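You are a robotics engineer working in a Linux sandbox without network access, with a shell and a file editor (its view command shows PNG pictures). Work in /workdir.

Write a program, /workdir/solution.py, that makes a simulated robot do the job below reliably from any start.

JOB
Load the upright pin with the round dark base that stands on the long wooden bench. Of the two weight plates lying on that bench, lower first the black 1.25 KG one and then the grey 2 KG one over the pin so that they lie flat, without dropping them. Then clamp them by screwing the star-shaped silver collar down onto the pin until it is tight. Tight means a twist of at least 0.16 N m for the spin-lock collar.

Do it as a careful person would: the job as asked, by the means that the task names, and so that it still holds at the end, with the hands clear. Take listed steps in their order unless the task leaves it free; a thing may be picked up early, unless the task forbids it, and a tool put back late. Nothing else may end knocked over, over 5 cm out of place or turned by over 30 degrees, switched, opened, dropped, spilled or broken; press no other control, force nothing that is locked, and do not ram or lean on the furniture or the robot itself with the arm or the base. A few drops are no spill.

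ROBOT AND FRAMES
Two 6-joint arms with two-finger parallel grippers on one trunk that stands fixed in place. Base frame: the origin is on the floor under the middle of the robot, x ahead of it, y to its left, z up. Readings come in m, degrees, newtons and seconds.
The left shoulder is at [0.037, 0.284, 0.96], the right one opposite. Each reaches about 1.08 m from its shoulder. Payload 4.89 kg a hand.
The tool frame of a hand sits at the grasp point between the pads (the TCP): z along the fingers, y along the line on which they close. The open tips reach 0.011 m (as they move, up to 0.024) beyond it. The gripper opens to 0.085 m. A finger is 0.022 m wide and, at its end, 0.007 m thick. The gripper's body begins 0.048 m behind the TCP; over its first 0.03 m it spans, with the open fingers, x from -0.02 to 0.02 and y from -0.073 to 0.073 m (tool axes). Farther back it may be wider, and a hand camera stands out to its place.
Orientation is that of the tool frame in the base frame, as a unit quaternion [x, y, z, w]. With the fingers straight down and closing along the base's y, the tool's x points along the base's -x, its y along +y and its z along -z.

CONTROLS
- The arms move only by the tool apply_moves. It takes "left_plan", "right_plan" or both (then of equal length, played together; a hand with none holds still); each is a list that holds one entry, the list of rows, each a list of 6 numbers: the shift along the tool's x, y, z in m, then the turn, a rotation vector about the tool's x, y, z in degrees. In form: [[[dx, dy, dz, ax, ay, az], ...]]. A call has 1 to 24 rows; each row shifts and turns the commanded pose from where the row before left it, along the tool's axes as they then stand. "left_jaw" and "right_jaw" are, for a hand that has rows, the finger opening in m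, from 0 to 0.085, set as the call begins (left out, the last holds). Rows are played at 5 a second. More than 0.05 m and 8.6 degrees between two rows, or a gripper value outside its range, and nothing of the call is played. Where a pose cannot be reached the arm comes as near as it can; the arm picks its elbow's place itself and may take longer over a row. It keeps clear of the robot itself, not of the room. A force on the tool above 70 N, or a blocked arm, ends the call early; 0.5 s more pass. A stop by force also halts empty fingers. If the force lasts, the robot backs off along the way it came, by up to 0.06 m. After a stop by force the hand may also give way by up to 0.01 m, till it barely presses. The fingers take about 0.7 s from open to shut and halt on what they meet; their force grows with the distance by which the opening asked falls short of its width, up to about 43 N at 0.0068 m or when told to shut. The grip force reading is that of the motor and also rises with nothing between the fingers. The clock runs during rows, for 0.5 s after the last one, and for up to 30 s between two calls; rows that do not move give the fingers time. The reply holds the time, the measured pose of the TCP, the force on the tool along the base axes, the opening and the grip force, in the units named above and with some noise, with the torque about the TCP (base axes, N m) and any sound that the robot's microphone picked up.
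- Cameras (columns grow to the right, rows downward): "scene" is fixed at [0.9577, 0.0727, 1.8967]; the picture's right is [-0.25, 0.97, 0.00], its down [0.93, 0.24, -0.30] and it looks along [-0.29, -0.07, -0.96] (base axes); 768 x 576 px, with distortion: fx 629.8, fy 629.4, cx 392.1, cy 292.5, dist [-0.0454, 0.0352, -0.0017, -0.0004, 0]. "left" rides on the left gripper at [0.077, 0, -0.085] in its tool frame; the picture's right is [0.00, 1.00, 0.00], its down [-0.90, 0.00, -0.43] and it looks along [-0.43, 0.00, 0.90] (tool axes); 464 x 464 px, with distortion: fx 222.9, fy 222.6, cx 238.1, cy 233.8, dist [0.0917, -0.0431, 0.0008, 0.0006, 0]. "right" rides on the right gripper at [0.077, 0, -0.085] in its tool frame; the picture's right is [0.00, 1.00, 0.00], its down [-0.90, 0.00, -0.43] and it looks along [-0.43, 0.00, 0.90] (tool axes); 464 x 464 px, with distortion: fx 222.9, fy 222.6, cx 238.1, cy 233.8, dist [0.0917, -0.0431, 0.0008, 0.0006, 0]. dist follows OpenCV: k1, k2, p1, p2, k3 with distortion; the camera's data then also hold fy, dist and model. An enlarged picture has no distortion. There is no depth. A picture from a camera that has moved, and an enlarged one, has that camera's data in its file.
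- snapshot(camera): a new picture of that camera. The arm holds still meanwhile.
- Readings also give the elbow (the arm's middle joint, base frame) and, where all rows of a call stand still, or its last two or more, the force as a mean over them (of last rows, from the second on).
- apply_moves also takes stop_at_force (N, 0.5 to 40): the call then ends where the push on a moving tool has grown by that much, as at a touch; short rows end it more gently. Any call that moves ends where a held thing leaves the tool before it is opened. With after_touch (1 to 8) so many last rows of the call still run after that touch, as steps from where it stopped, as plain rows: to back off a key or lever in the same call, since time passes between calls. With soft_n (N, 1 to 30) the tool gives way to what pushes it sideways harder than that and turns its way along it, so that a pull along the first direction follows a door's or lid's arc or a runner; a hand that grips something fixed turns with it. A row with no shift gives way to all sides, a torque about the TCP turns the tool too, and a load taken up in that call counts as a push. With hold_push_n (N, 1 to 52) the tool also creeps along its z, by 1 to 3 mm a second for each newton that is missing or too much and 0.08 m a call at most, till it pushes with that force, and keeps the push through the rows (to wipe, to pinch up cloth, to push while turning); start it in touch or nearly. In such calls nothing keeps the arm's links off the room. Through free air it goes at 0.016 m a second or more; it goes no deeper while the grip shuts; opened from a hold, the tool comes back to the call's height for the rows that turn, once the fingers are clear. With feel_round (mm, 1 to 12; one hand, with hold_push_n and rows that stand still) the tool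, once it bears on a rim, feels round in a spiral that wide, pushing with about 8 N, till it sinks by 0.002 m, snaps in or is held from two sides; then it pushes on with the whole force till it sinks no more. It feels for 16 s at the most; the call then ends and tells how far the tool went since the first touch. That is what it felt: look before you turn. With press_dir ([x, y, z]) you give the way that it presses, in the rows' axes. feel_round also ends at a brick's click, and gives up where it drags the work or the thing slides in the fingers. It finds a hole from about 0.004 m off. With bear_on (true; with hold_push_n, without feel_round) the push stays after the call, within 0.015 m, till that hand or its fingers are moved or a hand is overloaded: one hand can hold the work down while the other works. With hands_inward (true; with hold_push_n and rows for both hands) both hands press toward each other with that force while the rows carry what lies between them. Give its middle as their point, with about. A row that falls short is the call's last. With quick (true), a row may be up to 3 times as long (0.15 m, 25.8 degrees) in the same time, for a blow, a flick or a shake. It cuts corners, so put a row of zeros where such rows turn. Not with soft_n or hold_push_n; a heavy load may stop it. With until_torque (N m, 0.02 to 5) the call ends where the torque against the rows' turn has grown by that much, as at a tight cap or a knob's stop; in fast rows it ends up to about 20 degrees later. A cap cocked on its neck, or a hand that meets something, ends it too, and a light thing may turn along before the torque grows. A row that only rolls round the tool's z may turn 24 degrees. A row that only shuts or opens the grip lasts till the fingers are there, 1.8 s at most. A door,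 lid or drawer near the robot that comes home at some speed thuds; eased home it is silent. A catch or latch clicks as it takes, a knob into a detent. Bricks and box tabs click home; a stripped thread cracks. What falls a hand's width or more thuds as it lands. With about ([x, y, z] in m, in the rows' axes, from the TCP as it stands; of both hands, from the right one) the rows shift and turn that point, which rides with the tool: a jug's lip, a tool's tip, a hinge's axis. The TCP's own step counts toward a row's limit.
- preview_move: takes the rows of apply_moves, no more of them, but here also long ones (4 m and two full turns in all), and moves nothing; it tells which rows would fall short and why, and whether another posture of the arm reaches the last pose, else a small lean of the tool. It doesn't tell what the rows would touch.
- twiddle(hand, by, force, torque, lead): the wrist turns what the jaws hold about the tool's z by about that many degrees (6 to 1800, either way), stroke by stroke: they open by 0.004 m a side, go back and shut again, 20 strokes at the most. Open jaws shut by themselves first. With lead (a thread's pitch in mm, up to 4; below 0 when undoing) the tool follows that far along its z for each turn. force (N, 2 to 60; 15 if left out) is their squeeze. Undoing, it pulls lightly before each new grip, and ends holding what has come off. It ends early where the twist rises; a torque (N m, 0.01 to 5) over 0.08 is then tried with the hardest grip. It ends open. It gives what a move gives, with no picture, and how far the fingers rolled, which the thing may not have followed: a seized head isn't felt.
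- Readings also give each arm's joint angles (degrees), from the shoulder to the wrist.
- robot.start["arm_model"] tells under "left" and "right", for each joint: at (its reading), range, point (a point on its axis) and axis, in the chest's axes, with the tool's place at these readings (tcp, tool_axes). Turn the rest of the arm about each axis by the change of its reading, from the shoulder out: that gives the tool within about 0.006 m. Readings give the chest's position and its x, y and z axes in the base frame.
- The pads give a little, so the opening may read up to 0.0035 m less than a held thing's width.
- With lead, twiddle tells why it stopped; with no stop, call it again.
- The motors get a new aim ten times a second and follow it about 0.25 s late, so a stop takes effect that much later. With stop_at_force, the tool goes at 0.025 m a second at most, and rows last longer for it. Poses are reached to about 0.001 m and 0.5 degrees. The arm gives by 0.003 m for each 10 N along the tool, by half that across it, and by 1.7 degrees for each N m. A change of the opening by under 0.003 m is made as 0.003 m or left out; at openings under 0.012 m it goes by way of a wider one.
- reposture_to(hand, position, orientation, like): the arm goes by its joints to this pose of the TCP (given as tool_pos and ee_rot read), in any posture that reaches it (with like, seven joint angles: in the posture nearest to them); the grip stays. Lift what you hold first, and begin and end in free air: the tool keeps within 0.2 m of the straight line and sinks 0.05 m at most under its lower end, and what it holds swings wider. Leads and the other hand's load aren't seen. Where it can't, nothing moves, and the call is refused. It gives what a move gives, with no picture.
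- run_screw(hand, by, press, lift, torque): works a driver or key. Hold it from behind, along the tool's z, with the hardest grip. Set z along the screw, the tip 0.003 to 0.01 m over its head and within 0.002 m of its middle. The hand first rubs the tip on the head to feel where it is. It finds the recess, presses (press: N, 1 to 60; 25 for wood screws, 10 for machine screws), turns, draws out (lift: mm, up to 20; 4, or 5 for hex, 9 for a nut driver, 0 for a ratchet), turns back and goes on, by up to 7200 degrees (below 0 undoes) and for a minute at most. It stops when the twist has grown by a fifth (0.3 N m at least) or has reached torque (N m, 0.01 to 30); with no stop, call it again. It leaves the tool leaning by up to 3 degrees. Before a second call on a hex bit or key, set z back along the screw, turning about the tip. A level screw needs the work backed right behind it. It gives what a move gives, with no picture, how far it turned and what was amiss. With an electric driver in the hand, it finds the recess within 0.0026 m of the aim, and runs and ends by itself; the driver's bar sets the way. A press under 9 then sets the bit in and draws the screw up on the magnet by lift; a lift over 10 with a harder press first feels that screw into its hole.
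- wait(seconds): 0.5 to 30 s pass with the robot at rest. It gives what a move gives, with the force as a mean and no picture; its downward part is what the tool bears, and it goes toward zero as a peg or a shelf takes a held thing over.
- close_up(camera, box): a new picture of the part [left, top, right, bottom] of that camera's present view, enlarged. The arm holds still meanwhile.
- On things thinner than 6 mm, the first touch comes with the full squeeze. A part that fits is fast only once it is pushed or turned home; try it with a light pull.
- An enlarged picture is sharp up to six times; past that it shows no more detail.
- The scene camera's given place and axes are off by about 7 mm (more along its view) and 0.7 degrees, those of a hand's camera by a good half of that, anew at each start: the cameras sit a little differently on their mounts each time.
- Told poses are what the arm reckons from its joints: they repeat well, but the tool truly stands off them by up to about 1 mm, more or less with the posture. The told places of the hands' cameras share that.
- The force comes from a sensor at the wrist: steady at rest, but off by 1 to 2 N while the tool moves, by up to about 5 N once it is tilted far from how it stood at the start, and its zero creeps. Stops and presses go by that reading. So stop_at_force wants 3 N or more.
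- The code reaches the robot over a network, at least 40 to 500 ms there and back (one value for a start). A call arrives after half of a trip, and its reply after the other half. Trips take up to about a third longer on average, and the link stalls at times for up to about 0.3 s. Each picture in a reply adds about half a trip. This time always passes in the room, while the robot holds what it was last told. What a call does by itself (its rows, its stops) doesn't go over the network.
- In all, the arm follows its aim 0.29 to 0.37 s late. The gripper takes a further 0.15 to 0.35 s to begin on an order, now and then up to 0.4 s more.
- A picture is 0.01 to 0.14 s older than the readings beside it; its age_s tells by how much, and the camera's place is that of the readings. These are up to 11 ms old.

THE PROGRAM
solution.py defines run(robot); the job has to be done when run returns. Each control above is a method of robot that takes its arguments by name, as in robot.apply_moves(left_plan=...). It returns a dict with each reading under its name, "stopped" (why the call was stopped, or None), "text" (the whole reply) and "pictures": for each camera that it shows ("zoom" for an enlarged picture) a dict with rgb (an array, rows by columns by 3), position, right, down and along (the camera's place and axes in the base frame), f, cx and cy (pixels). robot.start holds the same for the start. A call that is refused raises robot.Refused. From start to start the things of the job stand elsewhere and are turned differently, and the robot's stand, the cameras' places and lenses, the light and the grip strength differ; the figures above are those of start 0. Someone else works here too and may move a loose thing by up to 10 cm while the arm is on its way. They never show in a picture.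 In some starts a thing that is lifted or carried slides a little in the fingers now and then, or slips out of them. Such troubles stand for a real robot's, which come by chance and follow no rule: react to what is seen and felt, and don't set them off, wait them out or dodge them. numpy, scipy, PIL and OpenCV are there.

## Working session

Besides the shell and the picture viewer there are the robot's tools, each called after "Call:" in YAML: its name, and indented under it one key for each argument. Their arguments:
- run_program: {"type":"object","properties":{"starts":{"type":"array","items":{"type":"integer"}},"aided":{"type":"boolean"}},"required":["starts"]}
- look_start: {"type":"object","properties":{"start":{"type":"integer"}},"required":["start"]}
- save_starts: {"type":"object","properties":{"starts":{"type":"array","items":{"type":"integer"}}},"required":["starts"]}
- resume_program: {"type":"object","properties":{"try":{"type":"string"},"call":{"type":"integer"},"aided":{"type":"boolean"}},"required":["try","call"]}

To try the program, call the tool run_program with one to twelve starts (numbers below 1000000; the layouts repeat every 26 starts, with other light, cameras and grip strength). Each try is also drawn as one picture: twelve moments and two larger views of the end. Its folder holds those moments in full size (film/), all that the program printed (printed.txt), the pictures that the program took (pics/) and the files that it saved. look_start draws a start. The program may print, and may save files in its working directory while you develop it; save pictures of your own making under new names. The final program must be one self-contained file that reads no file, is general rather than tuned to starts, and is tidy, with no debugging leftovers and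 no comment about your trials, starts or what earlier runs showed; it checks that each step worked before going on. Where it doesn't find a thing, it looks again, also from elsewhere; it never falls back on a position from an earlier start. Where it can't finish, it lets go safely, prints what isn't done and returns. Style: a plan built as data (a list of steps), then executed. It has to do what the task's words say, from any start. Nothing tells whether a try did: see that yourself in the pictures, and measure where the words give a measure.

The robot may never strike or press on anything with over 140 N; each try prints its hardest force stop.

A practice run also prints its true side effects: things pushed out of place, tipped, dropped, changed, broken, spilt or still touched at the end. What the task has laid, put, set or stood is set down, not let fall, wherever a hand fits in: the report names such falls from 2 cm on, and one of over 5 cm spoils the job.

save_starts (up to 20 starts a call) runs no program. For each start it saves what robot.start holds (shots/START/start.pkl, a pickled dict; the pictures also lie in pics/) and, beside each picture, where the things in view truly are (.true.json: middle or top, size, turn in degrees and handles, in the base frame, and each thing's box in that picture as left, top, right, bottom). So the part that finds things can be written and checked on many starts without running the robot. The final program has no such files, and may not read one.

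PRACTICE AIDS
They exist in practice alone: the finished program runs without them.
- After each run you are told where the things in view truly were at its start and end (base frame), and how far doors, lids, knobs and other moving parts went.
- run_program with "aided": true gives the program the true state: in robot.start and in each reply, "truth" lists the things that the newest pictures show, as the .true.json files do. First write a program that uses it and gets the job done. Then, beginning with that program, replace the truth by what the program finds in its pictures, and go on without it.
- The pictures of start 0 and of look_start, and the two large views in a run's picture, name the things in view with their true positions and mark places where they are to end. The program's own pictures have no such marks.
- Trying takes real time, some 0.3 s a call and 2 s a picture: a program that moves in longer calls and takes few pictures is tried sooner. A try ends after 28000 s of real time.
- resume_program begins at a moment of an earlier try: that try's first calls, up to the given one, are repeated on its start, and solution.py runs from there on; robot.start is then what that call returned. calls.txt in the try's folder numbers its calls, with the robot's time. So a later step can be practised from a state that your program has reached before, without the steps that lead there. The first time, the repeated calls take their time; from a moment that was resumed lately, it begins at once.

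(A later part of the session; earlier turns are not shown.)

Call:
run_program:
  starts: [35,27,41,54,59,64,73,75,78,82,109,122]

```text
start 35: the program ran to its end; ended at 531 s after 260 calls; force stops 0; side effects: none; picture: runs/023_start35/film.png
truly, at the start (base frame, m): weight plate middle [0.84, 0.278, 0.79], turned 58.0 degrees; loading pin middle [0.809, 0.052, 0.819], turned -164.0 degrees; weight plate middle [0.842, -0.387, 0.79], turned -151.0 degrees
truly, at the end (base frame, m): weight plate middle [0.808, 0.052, 0.8], turned 57.0 degrees; loading pin middle [0.809, 0.052, 0.819], turned -165.0 degrees; weight plate middle [0.808, 0.053, 0.82], turned -150.0 degrees
truly, parts that move: cream keyboard second control key slides from 0 (shut) to 4 (open) mm: -0 at the start, -0 to -0 on the way, -0 at the end; cream keyboard menu key slides from 0 (shut) to 4 (open) mm: -0 at the start, -0 to -0 on the way, -0 at the end; cream keyboard second shift key slides from 0 (shut) to 4 (open) mm: -0 at the start, -0 to -0 on the way, -0 at the end; cream keyboard fn key slides from 0 (shut) to 4 (open) mm: -0 at the start, -0 to -0 on the way, -0 at the end; cream keyboard second alt key slides from 0 (shut) to 4 (open) mm: -0 at the start, -0 to -0 on the way, -0 at the end; cream keyboard query key slides from 0 (shut) to 4 (open) mm: -0 at the start, -0 to -0 on the way, -0 at the end; cream keyboard dot key slides from 0 (shut) to 4 (open) mm: -0 at the start, -0 to -0 on the way, -0 at the end; cream keyboard quote key slides from 0 (shut) to 4 (open) mm: -0 at the start, -0 to -0 on the way, -0 at the end
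The collar is tight, at 0.27 N m.
Done.

start 27: the program ran to its end; ended at 519 s after 256 calls; force stops 0; side effects: none; picture: runs/023_start27/film.png
truly, at the start (base frame, m): weight plate middle [0.793, 0.417, 0.79], turned -86.0 degrees; loading pin middle [0.805, 0.011, 0.819], turned -145.0 degrees; weight plate middle [0.832, -0.504, 0.79], turned -133.0 degrees; cream keyboard fn key middle [0.976, 0.197, 0.806], slid to -0.0 (shut 0.0, open 0.004); cream keyboard second alt key middle [0.976, 0.22, 0.806], slid to -0.0 (shut 0.0, open 0.004); cream keyboard menu key middle [0.976, 0.173, 0.806], slid to -0.0 (shut 0.0, open 0.004); cream keyboard second control key middle [0.976, 0.149, 0.806], slid to -0.0 (shut 0.0, open 0.004); cream keyboard space key middle [0.976, 0.292, 0.806], slid to -0.0 (shut 0.0, open 0.004); cream keyboard query key middle [0.995, 0.199, 0.806], slid to -0.0 (shut 0.0, open 0.004); cream keyboard dot key middle [0.995, 0.218, 0.806], slid to -0.0 (shut 0.0, open 0.004); cream keyboard comma key middle [0.995, 0.237, 0.806], slid to -0.0 (shut 0.0, open 0.004); cream keyboard second shift key middle [0.995, 0.163, 0.806], slid to -0.0 (shut 0.0, open 0.004); cream keyboard m key middle [0.995, 0.256, 0.806], slid to -0.0 (shut 0.0, open 0.004); cream keyboard n key middle [0.995, 0.275, 0.806], slid to -0.0 (shut 0.0, open 0.004); thumb screw middle [0.97, 0.1, 0.786], turned 30.0 degrees; cream keyboard b key middle [0.995, 0.294, 0.806], slid to -0.0 (shut 0.0, open 0.004)
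truly, at the end (base frame, m): weight plate middle [0.804, 0.011, 0.8], turned -87.0 degrees; loading pin middle [0.805, 0.011, 0.819], turned -145.0 degrees; weight plate middle [0.804, 0.011, 0.82], turned -132.0 degrees
truly, parts that move: cream keyboard fn key slides from 0 (shut) to 4 (open) mm: -0 at the start, -0 to -0 on the way, -0 at the end; cream keyboard second alt key slides from 0 (shut) to 4 (open) mm: -0 at the start, -0 to -0 on the way, -0 at the end; cream keyboard menu key slides from 0 (shut) to 4 (open) mm: -0 at the start, -0 to -0 on the way, -0 at the end; cream keyboard second control key slides from 0 (shut) to 4 (open) mm: -0 at the start, -0 to -0 on the way, -0 at the end; cream keyboard space key slides from 0 (shut) to 4 (open) mm: -0 at the start, -0 to -0 on the way, -0 at the end; cream keyboard query key slides from 0 (shut) to 4 (open) mm: -0 at the start, -0 to -0 on the way, -0 at the end; cream keyboard dot key slides from 0 (shut) to 4 (open) mm: -0 at the start, -0 to -0 on the way, -0 at the end; cream keyboard comma key slides from 0 (shut) to 4 (open) mm: -0 at the start, -0 to -0 on the way, -0 at the end
The collar is tight, at 0.27 N m.
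Done.

start 41: the program ran to its end; ended at 565 s after 267 calls; force stops 0; side effects: none; picture: runs/023_start41/film.png
truly, at the start (base frame, m): weight plate middle [0.745, 0.381, 0.79], turned -179.0 degrees; loading pin middle [0.846, 0.06, 0.819], turned 31.0 degrees; weight plate middle [0.702, -0.463, 0.79], turned 92.0 degrees; cream keyboard space key middle [0.926, 0.342, 0.806], slid to -0.0 (shut 0.0, open 0.004); cream keyboard second alt key middle [0.926, 0.27, 0.806], slid to -0.0 (shut 0.0, open 0.004); cream keyboard alt key middle [0.926, 0.413, 0.806], slid to -0.0 (shut 0.0, open 0.004); cream keyboard fn key middle [0.926, 0.247, 0.806], slid to -0.0 (shut 0.0, open 0.004); cream keyboard sys key middle [0.926, 0.437, 0.806], slid to -0.0 (shut 0.0, open 0.004); cream keyboard b key middle [0.945, 0.344, 0.806], slid to -0.0 (shut 0.0, open 0.004); cream keyboard n key middle [0.945, 0.325, 0.806], slid to -0.0 (shut 0.0, open 0.004); cream keyboard v key middle [0.945, 0.363, 0.806], slid to -0.0 (shut 0.0, open 0.004); cream keyboard m key middle [0.945, 0.306, 0.806], slid to -0.0 (shut 0.0, open 0.004); cream keyboard menu key middle [0.926, 0.223, 0.806], slid to -0.0 (shut 0.0, open 0.004); cream keyboard c key middle [0.945, 0.382, 0.806], slid to -0.0 (shut 0.0, open 0.004); cream keyboard comma key middle [0.945, 0.287, 0.806], slid to -0.0 (shut 0.0, open 0.004); cream keyboard x key middle [0.945, 0.401, 0.806], slid to -0.0 (shut 0.0, open 0.004)
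truly, at the end (base frame, m): weight plate middle [0.845, 0.064, 0.8], turned -174.0 degrees; loading pin middle [0.846, 0.06, 0.819], turned 31.0 degrees; weight plate middle [0.845, 0.06, 0.82], turned 91.0 degrees
truly, parts that move: cream keyboard space key slides from 0 (shut) to 4 (open) mm: -0 at the start, -0 to -0 on the way, -0 at the end; cream keyboard second alt key slides from 0 (shut) to 4 (open) mm: -0 at the start, -0 to -0 on the way, -0 at the end; cream keyboard alt key slides from 0 (shut) to 4 (open) mm: -0 at the start, -0 to -0 on the way, -0 at the end; cream keyboard fn key slides from 0 (shut) to 4 (open) mm: -0 at the start, -0 to -0 on the way, -0 at the end; cream keyboard sys key slides from 0 (shut) to 4 (open) mm: -0 at the start, -0 to -0 on the way, -0 at the end; cream keyboard b key slides from 0 (shut) to 4 (open) mm: -0 at the start, -0 to -0 on the way, -0 at the end; cream keyboard n key slides from 0 (shut) to 4 (open) mm: -0 at the start, -0 to -0 on the way, -0 at the end; cream keyboard v key slides from 0 (shut) to 4 (open) mm: -0 at the start, -0 to -0 on the way, -0 at the end
The collar is tight, at 0.68 N m.
Done.

start 54: the program ran to its end; ended at 562 s after 261 calls; force stops 0; side effects: none; picture: runs/023_start54/film.png
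truly, at the start (base frame, m): weight plate middle [0.793, 0.334, 0.79], turned -81.0 degrees; loading pin middle [0.754, 0.101, 0.819], turned 6.0 degrees; weight plate middle [0.772, -0.349, 0.79], turned -148.0 degrees; spin-lock collar middle [0.82, -0.07, 0.791], turned -90.0 degrees
truly, at the end (base frame, m): weight plate middle [0.753, 0.101, 0.8], turned -82.0 degrees; loading pin middle [0.754, 0.101, 0.819], turned 6.0 degrees; weight plate middle [0.754, 0.101, 0.82], turned -149.0 degrees
truly, parts that move: cream keyboard fn key slides from 0 (shut) to 4 (open) mm: -0 at the start, -0 to -0 on the way, -0 at the end; cream keyboard second alt key slides from 0 (shut) to 4 (open) mm: -0 at the start, -0 to -0 on the way, -0 at the end; cream keyboard menu key slides from 0 (shut) to 4 (open) mm: -0 at the start, -0 to -0 on the way, -0 at the end; cream keyboard second control key slides from 0 (shut) to 4 (open) mm: -0 at the start, -0 to -0 on the way, -0 at the end; cream keyboard second shift key slides from 0 (shut) to 4 (open) mm: -0 at the start, -0 to -0 on the way, -0 at the end; cream keyboard query key slides from 0 (shut) to 4 (open) mm: -0 at the start, -0 to -0 on the way, -0 at the end; cream keyboard dot key slides from 0 (shut) to 4 (open) mm: -0 at the start, -0 to -0 on the way, -0 at the end; cream keyboard quote key slides from 0 (shut) to 4 (open) mm: -0 at the start, -0 to -0 on the way, -0 at the end
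The collar is tight, at 0.29 N m.
Done.

start 59: the program ran to its end; ended at 529 s after 254 calls; force stops 0; side effects: none; picture: runs/023_start59/film.png
truly, at the start (base frame, m): weight plate middle [0.845, 0.261, 0.79], turned 180.0 degrees; loading pin middle [0.749, -0.028, 0.819], turned -17.0 degrees; weight plate middle [0.839, -0.367, 0.79], turned -28.0 degrees; spin-lock collar middle [0.87, -0.12, 0.791], turned -90.0 degrees
truly, at the end (base frame, m): weight plate middle [0.748, -0.028, 0.8], turned 179.0 degrees; loading pin middle [0.749, -0.028, 0.819], turned -17.0 degrees; weight plate middle [0.748, -0.028, 0.82], turned -28.0 degrees
truly, parts that move: cream keyboard second control key slides from 0 (shut) to 4 (open) mm: -0 at the start, -0 to -0 on the way, -0 at the end; cream keyboard menu key slides from 0 (shut) to 4 (open) mm: -0 at the start, -0 to -0 on the way, -0 at the end; cream keyboard second shift key slides from 0 (shut) to 4 (open) mm: -0 at the start, -0 to -0 on the way, -0 at the end; cream keyboard fn key slides from 0 (shut) to 4 (open) mm: -0 at the start, -0 to -0 on the way, -0 at the end; cream keyboard second alt key slides from 0 (shut) to 4 (open) mm: -0 at the start, -0 to -0 on the way, -0 at the end; cream keyboard query key slides from 0 (shut) to 4 (open) mm: -0 at the start, -0 to -0 on the way, -0 at the end; cream keyboard dot key slides from 0 (shut) to 4 (open) mm: -0 at the start, -0 to -0 on the way, -0 at the end; cream keyboard quote key slides from 0 (shut) to 4 (open) mm: -0 at the start, -0 to -0 on the way, -0 at the end
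The collar is tight, at 0.28 N m.
Done.

start 64: the program ran to its end; ended at 510 s after 262 calls; force stops 0; side effects: none; picture: runs/023_start64/film.png
truly, at the start (base frame, m): weight plate middle [0.789, 0.413, 0.79], turned 107.0 degrees; loading pin middle [0.737, 0.095, 0.819], turned -74.0 degrees; weight plate middle [0.817, -0.438, 0.79], turned 43.0 degrees
truly, at the end (base frame, m): weight plate middle [0.736, 0.094, 0.8], turned 105.0 degrees; loading pin middle [0.737, 0.095, 0.819], turned -74.0 degrees; weight plate middle [0.737, 0.095, 0.82], turned 43.0 degrees
truly, parts that move: cream keyboard second control key slides from 0 (shut) to 4 (open) mm: -0 at the start, -0 to -0 on the way, -0 at the end; cream keyboard menu key slides from 0 (shut) to 4 (open) mm: -0 at the start, -0 to -0 on the way, -0 at the end; cream keyboard fn key slides from 0 (shut) to 4 (open) mm: -0 at the start, -0 to -0 on the way, -0 at the end; cream keyboard second shift key slides from 0 (shut) to 4 (open) mm: -0 at the start, -0 to -0 on the way, -0 at the end; cream keyboard second alt key slides from 0 (shut) to 4 (open) mm: -0 at the start, -0 to -0 on the way, -0 at the end; cream keyboard query key slides from 0 (shut) to 4 (open) mm: -0 at the start, -0 to -0 on the way, -0 at the end; cream keyboard dot key slides from 0 (shut) to 4 (open) mm: -0 at the start, -0 to -0 on the way, -0 at the end; cream keyboard quote key slides from 0 (shut) to 4 (open) mm: -0 at the start, -0 to -0 on the way, -0 at the end
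The collar is tight, at 0.30 N m.
Done.

start 73: the program ran to its end; ended at 611 s after 273 calls; force stops 1, the hardest at 70 N; side effects: none; picture: runs/023_start73/film.png
truly, at the start (base frame, m): weight plate middle [0.865, 0.419, 0.79], turned 165.0 degrees; loading pin middle [0.952, 0.037, 0.819], turned 167.0 degrees; weight plate middle [0.832, -0.353, 0.79], turned 119.0 degrees
truly, at the end (base frame, m): weight plate middle [0.895, 0.085, 0.8], turned 163.0 degrees; loading pin middle [0.892, 0.087, 0.819], turned 166.0 degrees; weight plate middle [0.892, 0.087, 0.82], turned 118.0 degrees
truly, parts that move: cream keyboard second control key slides from 0 (shut) to 4 (open) mm: -0 at the start, -0 to -0 on the way, -0 at the end; cream keyboard menu key slides from 0 (shut) to 4 (open) mm: -0 at the start, -0 to -0 on the way, -0 at the end; cream keyboard second shift key slides from 0 (shut) to 4 (open) mm: -0 at the start, -0 to -0 on the way, -0 at the end; cream keyboard fn key slides from 0 (shut) to 4 (open) mm: -0 at the start, -0 to -0 on the way, -0 at the end; cream keyboard slash key slides from 0 (shut) to 4 (open) mm: -0 at the start, -0 to -0 on the way, -0 at the end; cream keyboard query key slides from 0 (shut) to 4 (open) mm: -0 at the start, -0 to -0 on the way, -0 at the end; battery tester test button slides from 0 (shut) to 2 (open) mm: -0 at the start, -0 to -0 on the way, -0 at the end; cream keyboard quote key slides from 0 (shut) to 4 (open) mm: -0 at the start, -0 to -0 on the way, -0 at the end
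lay the grey 2 kg plate over the pin: stopped in row 3 (left hand): the force on the tool passed its limit at 70 N (the readings are from after the stop); the commanded pose is now the measured one
The collar is tight, at 0.28 N m.
Done.

start 75: the program ran to its end; ended at 617 s after 259 calls; force stops 0; side effects: none; picture: runs/023_start75/film.png
truly, at the start (base frame, m): weight plate middle [0.713, 0.353, 0.79], turned -76.0 degrees; loading pin middle [0.879, 0.086, 0.819], turned -13.0 degrees; weight plate middle [0.797, -0.269, 0.79], turned 94.0 degrees; spin-lock collar middle [0.82, -0.02, 0.791], turned -90.0 degrees; disc polisher crank middle [1.012, -0.341, 0.848], turned to -0.0 degrees (shut 0.0, open 360.0); disc polisher lid middle [1.008, -0.32, 0.827], turned to -0.0 degrees (shut 0.0, open 95.0); disc polisher felt pad middle [1.01, -0.32, 0.814], slid to -0.0 (shut 0.0, open 0.003); felt wiping block middle [1.0, -0.18, 0.795], turned -75.0 degrees; disc polisher middle [1.01, -0.32, 0.8], turned -84.0 degrees; battery tester test button middle [0.994, -0.07, 0.809], slid to -0.0 (shut 0.0, open 0.002)
truly, at the end (base frame, m): weight plate middle [0.878, 0.104, 0.8], turned -77.0 degrees; loading pin middle [0.88, 0.104, 0.819], turned -14.0 degrees; weight plate middle [0.879, 0.105, 0.82], turned 94.0 degrees
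truly, parts that move: disc polisher crank turns from 0 (shut) to 360 (open) degrees: -0 at the start, -0 to -0 on the way, -0 at the end; disc polisher lid turns from 0 (shut) to 95 (open) degrees: -0 at the start, -0 to -0 on the way, -0 at the end; disc polisher felt pad slides from 0 (shut) to 3 (open) mm: -0 at the start, -0 to -0 on the way, -0 at the end; battery tester test button slides from 0 (shut) to 2 (open) mm: -0 at the start, -0 to -0 on the way, -0 at the end; cream keyboard second control key slides from 0 (shut) to 4 (open) mm: -0 at the start, -0 to -0 on the way, -0 at the end; cream keyboard menu key slides from 0 (shut) to 4 (open) mm: -0 at the start, -0 to -0 on the way, -0 at the end; cream keyboard fn key slides from 0 (shut) to 4 (open) mm: -0 at the start, -0 to -0 on the way, -0 at the end; cream keyboard second shift key slides from 0 (shut) to 4 (open) mm: -0 at the start, -0 to -0 on the way, -0 at the end
The collar is tight, at 0.29 N m.
Done.

start 78: the program ran to its end; ended at 537 s after 264 calls; force stops 0; side effects: none; picture: runs/023_start78/film.png
truly, at the start (base frame, m): weight plate middle [0.796, 0.407, 0.79], turned -103.0 degrees; loading pin middle [0.803, 0.082, 0.819], turned -83.0 degrees; weight plate middle [0.735, -0.397, 0.79], turned 164.0 degrees; spin-lock collar middle [0.82, -0.12, 0.791], turned -90.0 degrees; cream keyboard space key middle [0.926, 0.292, 0.806], slid to -0.0 (shut 0.0, open 0.004); cream keyboard alt key middle [0.926, 0.363, 0.806], slid to -0.0 (shut 0.0, open 0.004); cream keyboard sys key middle [0.926, 0.387, 0.806], slid to -0.0 (shut 0.0, open 0.004); cream keyboard control key middle [0.926, 0.41, 0.806], slid to -0.0 (shut 0.0, open 0.004); cream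 keyboard second alt key middle [0.926, 0.22, 0.806], slid to -0.0 (shut 0.0, open 0.004); cream keyboard v key middle [0.945, 0.313, 0.806], slid to -0.0 (shut 0.0, open 0.004); cream keyboard c key middle [0.945, 0.332, 0.806], slid to -0.0 (shut 0.0, open 0.004); cream keyboard b key middle [0.945, 0.294, 0.806], slid to -0.0 (shut 0.0, open 0.004); cream keyboard x key middle [0.945, 0.351, 0.806], slid to -0.0 (shut 0.0, open 0.004); cream keyboard n key middle [0.945, 0.275, 0.806], slid to -0.0 (shut 0.0, open 0.004); cream keyboard z key middle [0.945, 0.37, 0.806], slid to -0.0 (shut 0.0, open 0.004); cream keyboard fn key middle [0.926, 0.197, 0.806], slid to -0.0 (shut 0.0, open 0.004)
truly, at the end (base frame, m): weight plate middle [0.802, 0.082, 0.8], turned -103.0 degrees; loading pin middle [0.803, 0.082, 0.819], turned -83.0 degrees; weight plate middle [0.802, 0.082, 0.82], turned 165.0 degrees
truly, parts that move: cream keyboard space key slides from 0 (shut) to 4 (open) mm: -0 at the start, -0 to -0 on the way, -0 at the end; cream keyboard alt key slides from 0 (shut) to 4 (open) mm: -0 at the start, -0 to -0 on the way, -0 at the end; cream keyboard sys key slides from 0 (shut) to 4 (open) mm: -0 at the start, -0 to -0 on the way, -0 at the end; cream keyboard control key slides from 0 (shut) to 4 (open) mm: -0 at the start, -0 to -0 on the way, -0 at the end; cream keyboard second alt key slides from 0 (shut) to 4 (open) mm: -0 at the start, -0 to -0 on the way, -0 at the end; cream keyboard v key slides from 0 (shut) to 4 (open) mm: -0 at the start, -0 to -0 on the way, -0 at the end; cream keyboard c key slides from 0 (shut) to 4 (open) mm: -0 at the start, -0 to -0 on the way, -0 at the end; cream keyboard b key slides from 0 (shut) to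 4 (open) mm: -0 at the start, -0 to -0 on the way, -0 at the end
The collar is tight, at 0.31 N m.
Done.

start 82: the program ran to its end; ended at 506 s after 260 calls; force stops 0; side effects: none; picture: runs/023_start82/film.png
truly, at the start (base frame, m): weight plate middle [0.764, 0.219, 0.79], turned 19.0 degrees; loading pin middle [0.912, 0.038, 0.819], turned 18.0 degrees; weight plate middle [0.804, -0.334, 0.79], turned 157.0 degrees; spin-lock collar middle [0.87, -0.07, 0.791], turned -90.0 degrees; cream keyboard menu key middle [0.976, 0.223, 0.806], slid to -0.0 (shut 0.0, open 0.004); cream keyboard fn key middle [0.976, 0.247, 0.806], slid to -0.0 (shut 0.0, open 0.004); cream keyboard second control key middle [0.976, 0.199, 0.806], slid to -0.0 (shut 0.0, open 0.004); cream keyboard second alt key middle [0.976, 0.27, 0.806], slid to -0.0 (shut 0.0, open 0.004)
truly, at the end (base frame, m): weight plate middle [0.892, 0.057, 0.8], turned 18.0 degrees; loading pin middle [0.893, 0.057, 0.819], turned 17.0 degrees; weight plate middle [0.892, 0.057, 0.82], turned 157.0 degrees
truly, parts that move: cream keyboard menu key slides from 0 (shut) to 4 (open) mm: -0 at the start, -0 to -0 on the way, -0 at the end; cream keyboard fn key slides from 0 (shut) to 4 (open) mm: -0 at the start, -0 to -0 on the way, -0 at the end; cream keyboard second control key slides from 0 (shut) to 4 (open) mm: -0 at the start, -0 to -0 on the way, -0 at the end; cream keyboard second alt key slides from 0 (shut) to 4 (open) mm: -0 at the start, -0 to -0 on the way, -0 at the end; cream keyboard second shift key slides from 0 (shut) to 4 (open) mm: -0 at the start, -0 to -0 on the way, -0 at the end; cream keyboard slash key slides from 0 (shut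) to 4 (open) mm: -0 at the start, -0 to -0 on the way, -0 at the end; cream keyboard query key slides from 0 (shut) to 4 (open) mm: -0 at the start, -0 to -0 on the way, -0 at the end; battery tester test button slides from 0 (shut) to 2 (open) mm: -0 at the start, -0 to -0 on the way, -0 at the end
The collar is tight, at 0.27 N m.
Done.

start 109: the program ran to its end; ended at 559 s after 254 calls; force stops 0; side effects: none; picture: runs/023_start109/film.png
truly, at the start (base frame, m): weight plate middle [0.838, 0.328, 0.79], turned 67.0 degrees; loading pin middle [0.821, 0.093, 0.819], turned 37.0 degrees; weight plate middle [0.789, -0.41, 0.79], turned 97.0 degrees; cream keyboard menu key middle [0.976, 0.223, 0.806], slid to -0.0 (shut 0.0, open 0.004); cream keyboard fn key middle [0.976, 0.247, 0.806], slid to -0.0 (shut 0.0, open 0.004); cream keyboard second control key middle [0.976, 0.199, 0.806], slid to -0.0 (shut 0.0, open 0.004); cream keyboard second alt key middle [0.976, 0.27, 0.806], slid to -0.0 (shut 0.0, open 0.004); cream keyboard second shift key middle [0.995, 0.213, 0.806], slid to -0.0 (shut 0.0, open 0.004); thumb screw middle [0.97, 0.15, 0.786], turned 30.0 degrees; cream keyboard space key middle [0.976, 0.342, 0.806], slid to -0.0 (shut 0.0, open 0.004); cream keyboard query key middle [0.995, 0.249, 0.806], slid to -0.0 (shut 0.0, open 0.004); cream keyboard dot key middle [0.995, 0.268, 0.806], slid to -0.0 (shut 0.0, open 0.004); cream keyboard comma key middle [0.995, 0.287, 0.806], slid to -0.0 (shut 0.0, open 0.004); cream keyboard m key middle [0.995, 0.306, 0.806], slid to -0.0 (shut 0.0, open 0.004); cream keyboard n key middle [0.995, 0.325, 0.806], slid to -0.0 (shut 0.0, open 0.004); orange keycap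 middle [1.014, 0.209, 0.806], turned -90.0 degrees
truly, at the end (base frame, m): weight plate middle [0.82, 0.092, 0.8], turned 66.0 degrees; loading pin middle [0.821, 0.094, 0.819], turned 37.0 degrees; weight plate middle [0.82, 0.093, 0.82], turned 97.0 degrees
truly, parts that move: cream keyboard menu key slides from 0 (shut) to 4 (open) mm: -0 at the start, -0 to -0 on the way, -0 at the end; cream keyboard fn key slides from 0 (shut) to 4 (open) mm: -0 at the start, -0 to -0 on the way, -0 at the end; cream keyboard second control key slides from 0 (shut) to 4 (open) mm: -0 at the start, -0 to -0 on the way, -0 at the end; cream keyboard second alt key slides from 0 (shut) to 4 (open) mm: -0 at the start, -0 to -0 on the way, -0 at the end; cream keyboard second shift key slides from 0 (shut) to 4 (open) mm: -0 at the start, -0 to -0 on the way, -0 at the end; cream keyboard space key slides from 0 (shut) to 4 (open) mm: -0 at the start, -0 to -0 on the way, -0 at the end; cream keyboard query key slides from 0 (shut) to 4 (open) mm: -0 at the start, -0 to -0 on the way, -0 at the end; cream keyboard dot key slides from 0 (shut) to 4 (open) mm: -0 at the start, -0 to -0 on the way, -0 at the end
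The collar is tight, at 0.27 N m.
Done.

start 122: the program ran to its end; ended at 696 s after 338 calls; force stops 0; side effects: none; picture: runs/023_start122/film.png
truly, at the start (base frame, m): weight plate middle [0.855, 0.34, 0.79], turned -7.0 degrees; loading pin middle [0.863, 0.047, 0.819], turned 40.0 degrees; weight plate middle [0.839, -0.331, 0.79], turned -121.0 degrees
truly, at the end (base frame, m): weight plate middle [0.883, 0.067, 0.8], turned -7.0 degrees; loading pin middle [0.884, 0.066, 0.819], turned 40.0 degrees; weight plate middle [0.884, 0.066, 0.82], turned -121.0 degrees
truly, parts that move: cream keyboard second control key slides from 0 (shut) to 4 (open) mm: -0 at the start, -0 to -0 on the way, -0 at the end; cream keyboard menu key slides from 0 (shut) to 4 (open) mm: -0 at the start, -0 to -0 on the way, -0 at the end; cream keyboard second shift key slides from 0 (shut) to 4 (open) mm: -0 at the start, -0 to -0 on the way, -0 at the end; cream keyboard fn key slides from 0 (shut) to 4 (open) mm: -0 at the start, -0 to -0 on the way, -0 at the end; cream keyboard query key slides from 0 (shut) to 4 (open) mm: -0 at the start, -0 to -0 on the way, -0 at the end; cream keyboard second alt key slides from 0 (shut) to 4 (open) mm: -0 at the start, -0 to -0 on the way, -0 at the end; cream keyboard slash key slides from 0 (shut) to 4 (open) mm: -0 at the start, -0 to -0 on the way, -0 at the end; cream keyboard quote key slides from 0 (shut) to 4 (open) mm: -0 at the start, -0 to -0 on the way, -0 at the end
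lay the black 1.25 kg plate over the pin: the pin is not where it was
The collar is tight, at 0.28 N m.
Done.
```

```bash
cd /workdir; ls; ls runs | tail -20; ls runs/023_start73; wc -l src/*.py solution.py
```

```text
dev
pics
runs
shots
solution.py
src
start0
v
021_start41
021_start42
021_start43
021_start45
021_start46
021_start50
021_start51
022_start41
023_start109
023_start122
023_start27
023_start35
023_start41
023_start54
023_start59
023_start64
023_start73
023_start75
023_start78
023_start82
calls.txt
data.pkl
film
film.png
log.txt
pics
printed.txt
solution.py
    47 src/a_head.py
   109 src/b_view.py
   172 src/c_rig.py
   183 src/d_fit.py
   231 src/e_room.py
   101 src/f_clamp.py
   280 src/g_job.py
    40 src/h_plan.py
  1237 solution.py
  2400 total
```

```bash
cd /workdir; cat src/f_clamp.py
```

```text
# ---------------------------------------------------------------- two hands on a plate

SQUEEZE, ARM_STIFFNESS = 45.0, 3400.0
# Where to try the hole next, round the expected place of the pin.
PROBES = [np.zeros(3)] + [r * heading(a) for r, n in ((0.0035, 6), (0.007, 12)) for a in np.arange(n) * 360.0 / n]


class Clamp:
    """A plate pressed between both open hands, which stand at its rim when this is made."""

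    def __init__(self, rig, name, axis):
        self.rig, self.name, self.way = rig, name, heading(axis)
        self.poses = clamp_poses(name, np.zeros(3), axis, 0.0)
        self.zeros = {hand: rig.force(hand) for hand in HANDS}

    def _felt(self):
        """The plate's foot, how far the hands stand from their places on it, the squeeze, the load."""
        left, right = (self.rig.pose(hand).at - self.poses[hand].at for hand in HANDS)
        on_left, on_right = (self.rig.force(hand) - self.zeros[hand] for hand in HANDS)
        return (left + right) / 2, left - right, (on_left - on_right) @ self.way / 2, -(on_left + on_right)[2]

    @property
    def foot(self):
        return self._felt()[0]

    def bears_plate(self):
        """Whether the plate's whole weight hangs on the hands."""
        return abs(self._felt()[3] - WEIGHT[self.name]) < 4.0

    def is_shut(self):
        _, skew, squeeze, _ = self._felt()
        return squeeze > 0.6 * SQUEEZE and abs(skew @ self.way + 0.0035) < 0.005

    def _shift(self, shift, spread, step):
        count = int(np.linalg.norm([shift, spread]) / step) + 3
        self.rig.play({hand: [[*((shift + side * spread) / count @ self.poses[hand].axes).tolist(), 0, 0, 0]] * count
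                       for hand, side in HANDS.items()}, rest=2)

    def nudge(self, foot, wanted=SQUEEZE):
        """Move the plate toward a place, while the hands keep their squeeze and stay opposite."""
        now, skew, squeeze, _ = self._felt()
        across = np.cross(UP, self.way)
        spread = np.clip((squeeze - wanted) / ARM_STIFFNESS, -0.004, 0.004) * self.way
        self._shift(foot - now, spread - 0.35 * (skew @ across) * across - 0.5 * skew[2] * UP, 0.02)

    def carry(self, foot):
        """Move the plate through free air."""
        for _ in range(16):
            if not self.is_shut():
                raise Setback(f"the {self.name} plate has slipped")
            way = foot - self.foot
            if np.linalg.norm(way) < 0.0008:
                break
            self.nudge(self.foot + way * min(1.0, 0.06 / np.linalg.norm(way)))

    def pick_up(self, foot):
        self._shift(np.zeros(3), -(CLAMP_GAP - 0.001) * self.way, 0.006)
        for _ in range(5):
            self.nudge(foot)
        if not self.is_shut():
            raise Setback(f"the {self.name} plate is not between the hands")
        for height in (0.004, 0.005, 0.006, 0.010, 0.012):
            self.nudge(foot + height * UP)
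        if not self.bears_plate():
            raise Setback(f"what was lifted does not weigh as the {self.name} plate does")

    def _sinks(self, foot, heights):
        """Lower the plate by these heights over a place. Tells whether it met nothing."""
        for height in heights:
            self.nudge(foot + height * UP)
            if not self.bears_plate():
                return False
        return True

    def thread(self, pin):
        """Bring the plate's hole over the pin's tip."""
        for probe in PROBES:
            self.carry(pin + probe + (PIN_HEIGHT + 0.004) * UP)
            if self._sinks(pin + probe, PIN_HEIGHT - np.array([0.0, 0.002, 0.004, 0.007])):
                return
            self.carry(pin + probe + (PIN_HEIGHT + 0.004) * UP)
        raise Setback(f"the {self.name} plate does not go over the pin")

    def set_down(self, z):
        """Lower the plate till it rests. Tells whether it then lies level at the height z."""
        place = at_height(self.foot, z)
        self._sinks(place, np.arange(0.004, self.foot[2] - z, 0.015)[::-1])
        for _ in range(8):
            foot, skew, _, load = self._felt()
            if load < 3.0:
                return abs(foot[2] - z) < 0.004 and abs(skew[2]) < 0.004
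            self.nudge(at_height(place, foot[2] - 0.002))
        return False

    def release(self):
        foot = self.foot
        for share in (0.7, 0.4, 0.1, 0.0):
            self.nudge(foot, min(self._felt()[2], share * SQUEEZE))
        self._shift(np.zeros(3), 0.010 * self.way, 0.005)
```

```bash
cd /workdir; cat src/g_job.py src/h_plan.py
```

```text
# ---------------------------------------------------------------- the job

PARK = {hand: Pose(np.array([0.45, 0.45 * side, 1.10]), 0.0, -UP) for hand, side in HANDS.items()}
OUTLOOKS = np.array([(0.72, 0.25, 1.20), (0.66, 0.45, 1.20), (0.80, 0.17, 1.20)])  # of the left hand
LOW_LIFT, COLLAR_CARRY_HEIGHT = 0.008, PIN_HEIGHT + 0.010
THREAD_START, THREAD_END = 0.061, 0.052  # the collar's foot over the bench
STROKE, SCREW_PRESS, SCREW_SQUEEZE, TIGHT_TWIST = 60.0, 0.0008, 13.0, 0.25
LUGS = 60.0 * np.arange(6)


class Job:
    """What is known of the things, and the ways to handle them."""

    def __init__(self, robot):
        self.rig = Rig(robot)
        self.eyes = Eyes(self.rig)
        self.bench, self.places, self.surveys, self.room = BENCH_HEIGHT, {}, [], None
        self.attempt = 0  # each attempt at a step looks from other places
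        self.loaded = self.offered = 0  # plates on the pin, and plates that were brought over it
        self.collar_height = THREAD_START
        self.screw_openings = [0.0598, 0.0588, 0.0578, 0.0560, 0.0]  # the first is in use

    # -- moving

    def go(self, aims):
        """Lead hands to their aims over all that stands on the bench; a hand with no aim parks."""
        poses, high = {hand: self.rig.pose(hand) for hand in HANDS}, self.bench + HOVER
        low = {hand: pose.at_height(high) for hand, pose in poses.items() if pose.at[2] < high - 0.004}
        if low:
            self.rig.move(low, step=0.015)
        self.rig.move({**PARK, **aims}, rest=2)

    def descend(self, aims):
        """Come down to the aims from straight above."""
        self.go({hand: aim.at_height(max(self.bench + HOVER, aim.at[2] + 0.03)) for hand, aim in aims.items()})
        if self.rig.move(aims, step=0.005, stop_at_force=6):
            raise Setback("a hand met something on its way down")
        self.rig.settle(aims)

    def shut(self, hand, name, opening=0.0):
        self.rig.jaws([hand], opening)
        self.check_grip(hand, name)

    def check_grip(self, hand, name):
        if abs(self.rig.width(hand) - GRIPS[name].width) > 0.005:
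            raise Setback(f"the {name} is not in the fingers as it should be")

    def touch_down(self, hand, depth, force):
        """Lower the hand till the push on it has grown by force. Tells whether it has."""
        return self.rig.move({hand: self.rig.pose(hand).shifted(-depth * UP)}, step=0.0015, stop_at_force=force)

    def let_go(self):
        self.rig.jaws(HANDS, JAW_OPEN)
        self.go({})

    # -- looking

    def take_stock(self):
        """Find the things from high up, and from other places as long as some are missing."""
        self.surveys = []
        for outlook in np.roll(OUTLOOKS, -self.attempt, 0):
            self.go({hand: Pose(outlook * (1, side, 1), 0.0, tipped(0.0, 10.0)) for hand, side in HANDS.items()})
            self.surveys += [Survey(self.eyes.wide(hand), self.bench) for hand in HANDS]
            for loaded in range(self.loaded, self.offered + 1):
                places = identify(self.surveys, loaded, self.places["pin"] if self.offered else None)
                if places:
                    self.places, self.loaded = places, loaded
                    self.room = Room(self.surveys, bodies_of(places, loaded))
                    return
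        raise Setback("the pin and the plates were not all found")

    def measure(self, hands, name, shape, guess, reach=0.02):
        """Measure a thing with the cameras of these hands, from where they are."""
        radius, height = np.max(shape.circles, 0)
        views = [self.eyes.close(hand, guess + height * UP, 1.25 * radius + reach) for hand in hands]
        foot, merit = locate(views, shape, guess, reach)
        if merit < 0.5:
            raise Setback(f"the {name} is not where it was")
        return foot

    def look_at(self, target, distance):
        """Point the nearer hand at a target. Tells which hand that is."""
        hand = nearer_hand(target)
        self.go({hand: viewpoints(hand, target, distance)[self.attempt % 3]})
        return hand

    def find_plate(self, name):
        return self.measure([self.look_at(self.places[name], 0.17)], name, plate_shape(name), self.places[name])

    def find_pin(self):
        """The pin's foot, and that of its outline: plates lie round the pin with some play."""
        hand = self.look_at(self.places["pin"] + PIN_HEIGHT * UP, 0.12)
        outline = self.places["pin"] = self.measure([hand], "pin", stack_shape(self.loaded), self.places["pin"], 0.025)
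        return self.measure([hand], "pin's tip", TIP, outline, 0.005) if self.loaded else outline, outline

    def find_collar(self, guess, reach):
        """The collar's foot, and the yaws in which the fingers close on two of its lugs."""
        top = guess + COLLAR_HEIGHT * UP
        view = self.eyes.close(self.look_at(top, 0.11), top, RADIUS["collar"] + reach)
        foot, merit = locate([view], COLLAR, guess, reach)
        if merit < 0.65:
            raise Setback("the collar is not where it was")
        return foot, lug_heading(view, foot) + 90.0 + LUGS

    def seek_collar(self):
        """The collar's foot: on the bench or, if it has been brought there, on the pin or the plates."""
        guesses = [(glint.merit, glint.foot, 0.02) for glint in glints_of(self.surveys)]
        guesses += [(SURE_GLINT, self.places["pin"] + height * UP, reach)
                    for height, reach in ((THREAD_START, 0.01), (seat_height(self.loaded), 0.06))]
        for _, guess, reach in sorted(guesses, key=lambda guess: -guess[0])[:5]:
            with suppress(Setback):
                self.places["collar"] = self.find_collar(guess, reach)[0]
                self.room = Room(self.surveys, bodies_of(self.places, self.loaded))
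                return self.places["collar"]
        raise Setback("the collar was not found")

    def calibrate_cameras(self):
        heights = []
        for hand in HANDS:
            self.eyes.errors[hand] = np.zeros(6)
            views = []
            for pose in calibration_poses(hand, self.places["pin"]):
                self.go({hand: pose})
                views.append(self.eyes.close(hand, self.places["pin"], 0.08))
            self.eyes.errors[hand], self.places["pin"] = calibrate(views, BASE, self.places["pin"])
            heights.append(self.places["pin"][2])
        self.bench = float(np.mean(heights))

    # -- the plates

    def relocate(self, name, goal):
        """With one hand, lift a plate or the pin a little and set it down elsewhere."""
        rig, foot = self.rig, self.find_pin()[0] if name == "pin" else self.find_plate(name)
        hand, yaw, tilt = best_grip(name, ALL_YAWS, lambda hand, tilt: np.max(
            [grip_costs(self.room, hand, name, place, ALL_YAWS, tilt) for place in np.linspace(foot, goal, 9)], 0))
        grip = grip_pose(name, foot, yaw, tilt)
        self.descend({hand: grip})
        empty = rig.force(hand)[2]
        self.shut(hand, name)
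        try:
            for step in (0.004, 0.002):
                rig.move({hand: grip.shifted(LOW_LIFT * UP)}, step=step, rest=2)
            rig.move({hand: grip.shifted(goal - foot + LOW_LIFT * UP)}, step=0.015, rest=2)
            self.check_grip(hand, name)
        finally:
            self.touch_down(hand, 0.025, max(empty - rig.force(hand)[2], 0) + 3)
        rig.jaws([hand], JAW_OPEN)
        self.room = self.room.but(name, goal - self.places[name])
        self.places[name] = goal

    def load(self, name):
        """Lay a plate over the pin, unless it is there already."""
        if self.loaded == PLATES.index(name):
            route = plan_route(self.room, self.places, name)
            for thing, goal in (("pin", route.pin), (name, route.spot)):
                if apart(self.places[thing], goal) > 0.001:
                    self.relocate(thing, goal)
            self.lay_on_pin(name, route.axis)
        self.find_pin()

    def lay_on_pin(self, name, axis):
        pin, outline = self.find_pin()
        poses = clamp_poses(name, self.places[name], axis, CLAMP_GAP)
        self.go({hand: pose.at_height(self.bench + HOVER) for hand, pose in poses.items()})
        foot = self.measure(HANDS, name, plate_shape(name), self.places[name], 0.012)
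        self.descend(clamp_poses(name, foot, axis, CLAMP_GAP))
        clamp = Clamp(self.rig, name, axis)
        try:
            clamp.pick_up(foot)
            clamp.carry(foot + CARRY_HEIGHT * UP)
            self.offered = self.loaded + 1
            clamp.carry(pin + CARRY_HEIGHT * UP)
            clamp.thread(pin - outline + self.measure(HANDS, "pin", stack_shape(self.loaded), outline, 0.008))
        except Setback:
            if clamp.is_shut() and clamp.foot[2] > self.bench + PIN_HEIGHT - 0.003:
                clamp.carry(at_height(clamp.foot, self.bench + CARRY_HEIGHT))
                clamp.carry(foot + CARRY_HEIGHT * UP)
            clamp.set_down(self.bench)
            clamp.release()
            raise
        lies_flat = clamp.set_down(self.bench + seat_height(self.loaded))
        clamp.release()
        if not lies_flat:
            raise Setback(f"the {name} plate did not come to lie flat")
        self.loaded += 1

    # -- the collar

    def set_collar(self):
        """Put the collar over the pin's tip and down to where the thread begins."""
        if apart(self.seek_collar(), self.places["pin"]) < PIN_RADIUS:
            return
        rig, pin = self.rig, self.find_pin()[0]
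        over = pin + COLLAR_CARRY_HEIGHT * UP
        foot, yaws = self.find_collar(self.places["collar"], 0.02)

        def over_pin(hand, tilt):
            return grip_costs(self.room, hand, "collar", over, ALL_YAWS, tilt)

        hand, yaw, tilt = best_grip("collar", yaws, lambda hand, tilt: over_pin(hand, tilt).min()
                                    + grip_costs(self.room, hand, "collar", foot, yaws, tilt))
        grip = grip_pose("collar", foot, yaw, tilt)
        aim = grip_pose("collar", over, ALL_YAWS[over_pin(hand, tilt).argmin()], tilt)
        self.descend({hand: grip})
        self.shut(hand, "collar")
        try:
            rig.move({hand: grip.at_height(aim.at[2])}, step=0.015)
            self.check_grip(hand, "collar")
            self.slip_on(hand, aim)
        except Setback:
            if rig.width(hand) > 0.04:
                self.go({hand: grip.at_height(aim.at[2])})
                self.touch_down(hand, aim.at[2] - grip.at[2] + 0.010, 3)
            raise
        rig.jaws([hand], JAW_OPEN)
        self.find_collar(pin + THREAD_START * UP, 0.005)

    def slip_on(self, hand, aim):
        """Carry the collar to the aim over the pin's tip, and lower it onto the thread."""
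        way = COLLAR_CARRY_HEIGHT - THREAD_START
        for probe in PROBES:
            self.rig.settle({hand: aim.shifted(0.6 * probe)})
            self.check_grip(hand, "collar")
            self.touch_down(hand, way + 0.005, 4)
            self.check_grip(hand, "collar")
            if aim.at[2] - self.rig.pose(hand).at[2] > way - 0.009:
                return
            self.rig.move({hand: self.rig.pose(hand).at_height(aim.at[2])})
        raise Setback("the collar does not go over the pin")

    def tighten(self):
        """Screw the collar down, stroke by stroke, till a fresh grip finds it tight at once."""
        rig, hands = self.rig, HANDS
        foot, yaws = self.find_collar(self.places["pin"] + self.collar_height * UP, 0.02)

        def through_stroke(hand, tilt):
            return np.max([grip_costs(self.room, hand, "collar", foot, yaws - angle, tilt)
                           for angle in np.linspace(0, STROKE, 3)], 0)

        for count in range(20):
            hand, yaw, tilt = best_grip("collar", yaws, through_stroke, hands)
            grip, hands = grip_pose("collar", foot, yaw, tilt), [hand]
            (rig.settle if count else self.descend)({hand: grip})
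            angle, twist = self.stroke(hand, grip, foot)
            pose = rig.pose(hand)
            foot = at_height(pose.at + GRIPS["collar"].back * pose.along, self.bench + self.collar_height)
            yaws = pose.yaw + LUGS
            rig.jaws(hands, JAW_OPEN)
            if twist > TIGHT_TWIST and angle <= 10:
                if self.collar_height > THREAD_END + 0.003:
                    raise Setback("the collar has jammed above the plates")
                print(f"The collar is tight, at {twist:.2f} N m.")
                return
        raise Setback("the collar does not get tight")

    def hold_collar(self, hand):
        """Grip the collar no harder than turning it needs, so that its twist can be felt."""
        self.shut(hand, "collar", self.screw_openings[0])
        if self.rig.squeeze(hand) < SCREW_SQUEEZE and len(self.screw_openings) > 1:
            del self.screw_openings[0]
            self.rig.jaws([hand], JAW_OPEN)
            self.hold_collar(hand)

    def stroke(self, hand, grip, foot):
        """Take the collar and turn it clockwise, more finely near its seat. Tells how far, and the twist."""
        rig = self.rig
        force, moment = rig.force(hand), rig.moment(hand)
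        self.hold_collar(hand)
        angle = twist = 0.0
        while angle < STROKE and twist <= TIGHT_TWIST:
            step = 5.0 if twist > TIGHT_TWIST / 2 or self.collar_height < THREAD_END + 0.0009 else 20.0
            sink = min(COLLAR_PITCH * step / 360, self.collar_height - THREAD_END)
            down = -UP * (sink if angle else sink + SCREW_PRESS)
            path = [grip.turned(foot, -angle - share * step).shifted(share * down) for share in np.linspace(0, 1, 5)]
            rig.play({hand: rows_of(path)}, rest=3)
            angle, self.collar_height = angle + step, self.collar_height - sink
            twist = (rig.moment(hand) - moment + np.cross(path[-1].at - foot, rig.force(hand) - force))[2]
        return angle, twist


# ---------------------------------------------------------------- the plan

Step = namedtuple("Step", "text action arguments")
PLAN = [
    Step("calibrate the hand cameras", Job.calibrate_cameras, ()),
    Step("lay the black 1.25 kg plate over the pin", Job.load, ("black",)),
    Step("lay the grey 2 kg plate over the pin", Job.load, ("grey",)),
    Step("put the collar on the pin", Job.set_collar, ()),
    Step("screw the collar tight", Job.tighten, ()),
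]
ATTEMPTS = 6


def execute(job, step):
    """Try a step, each time after a new look at the bench. Tells whether it was done."""
    for attempt in range(ATTEMPTS):
        job.attempt = attempt
        try:
            if attempt:
                job.let_go()
            job.take_stock()
            step.action(job, *step.arguments)
            return True
        except Setback as setback:
            print(f"{step.text}: {setback}")
    return False


def run(robot):
    job = Job(robot)
    left = list(PLAN)
    while left and execute(job, left[0]):
        left.pop(0)
    try:
        job.let_go()
    except Setback as setback:
        print(f"the hands could not be taken clear: {setback}")
    print("Not done: " + "; ".join(step.text for step in left) if left else "Done.")
```

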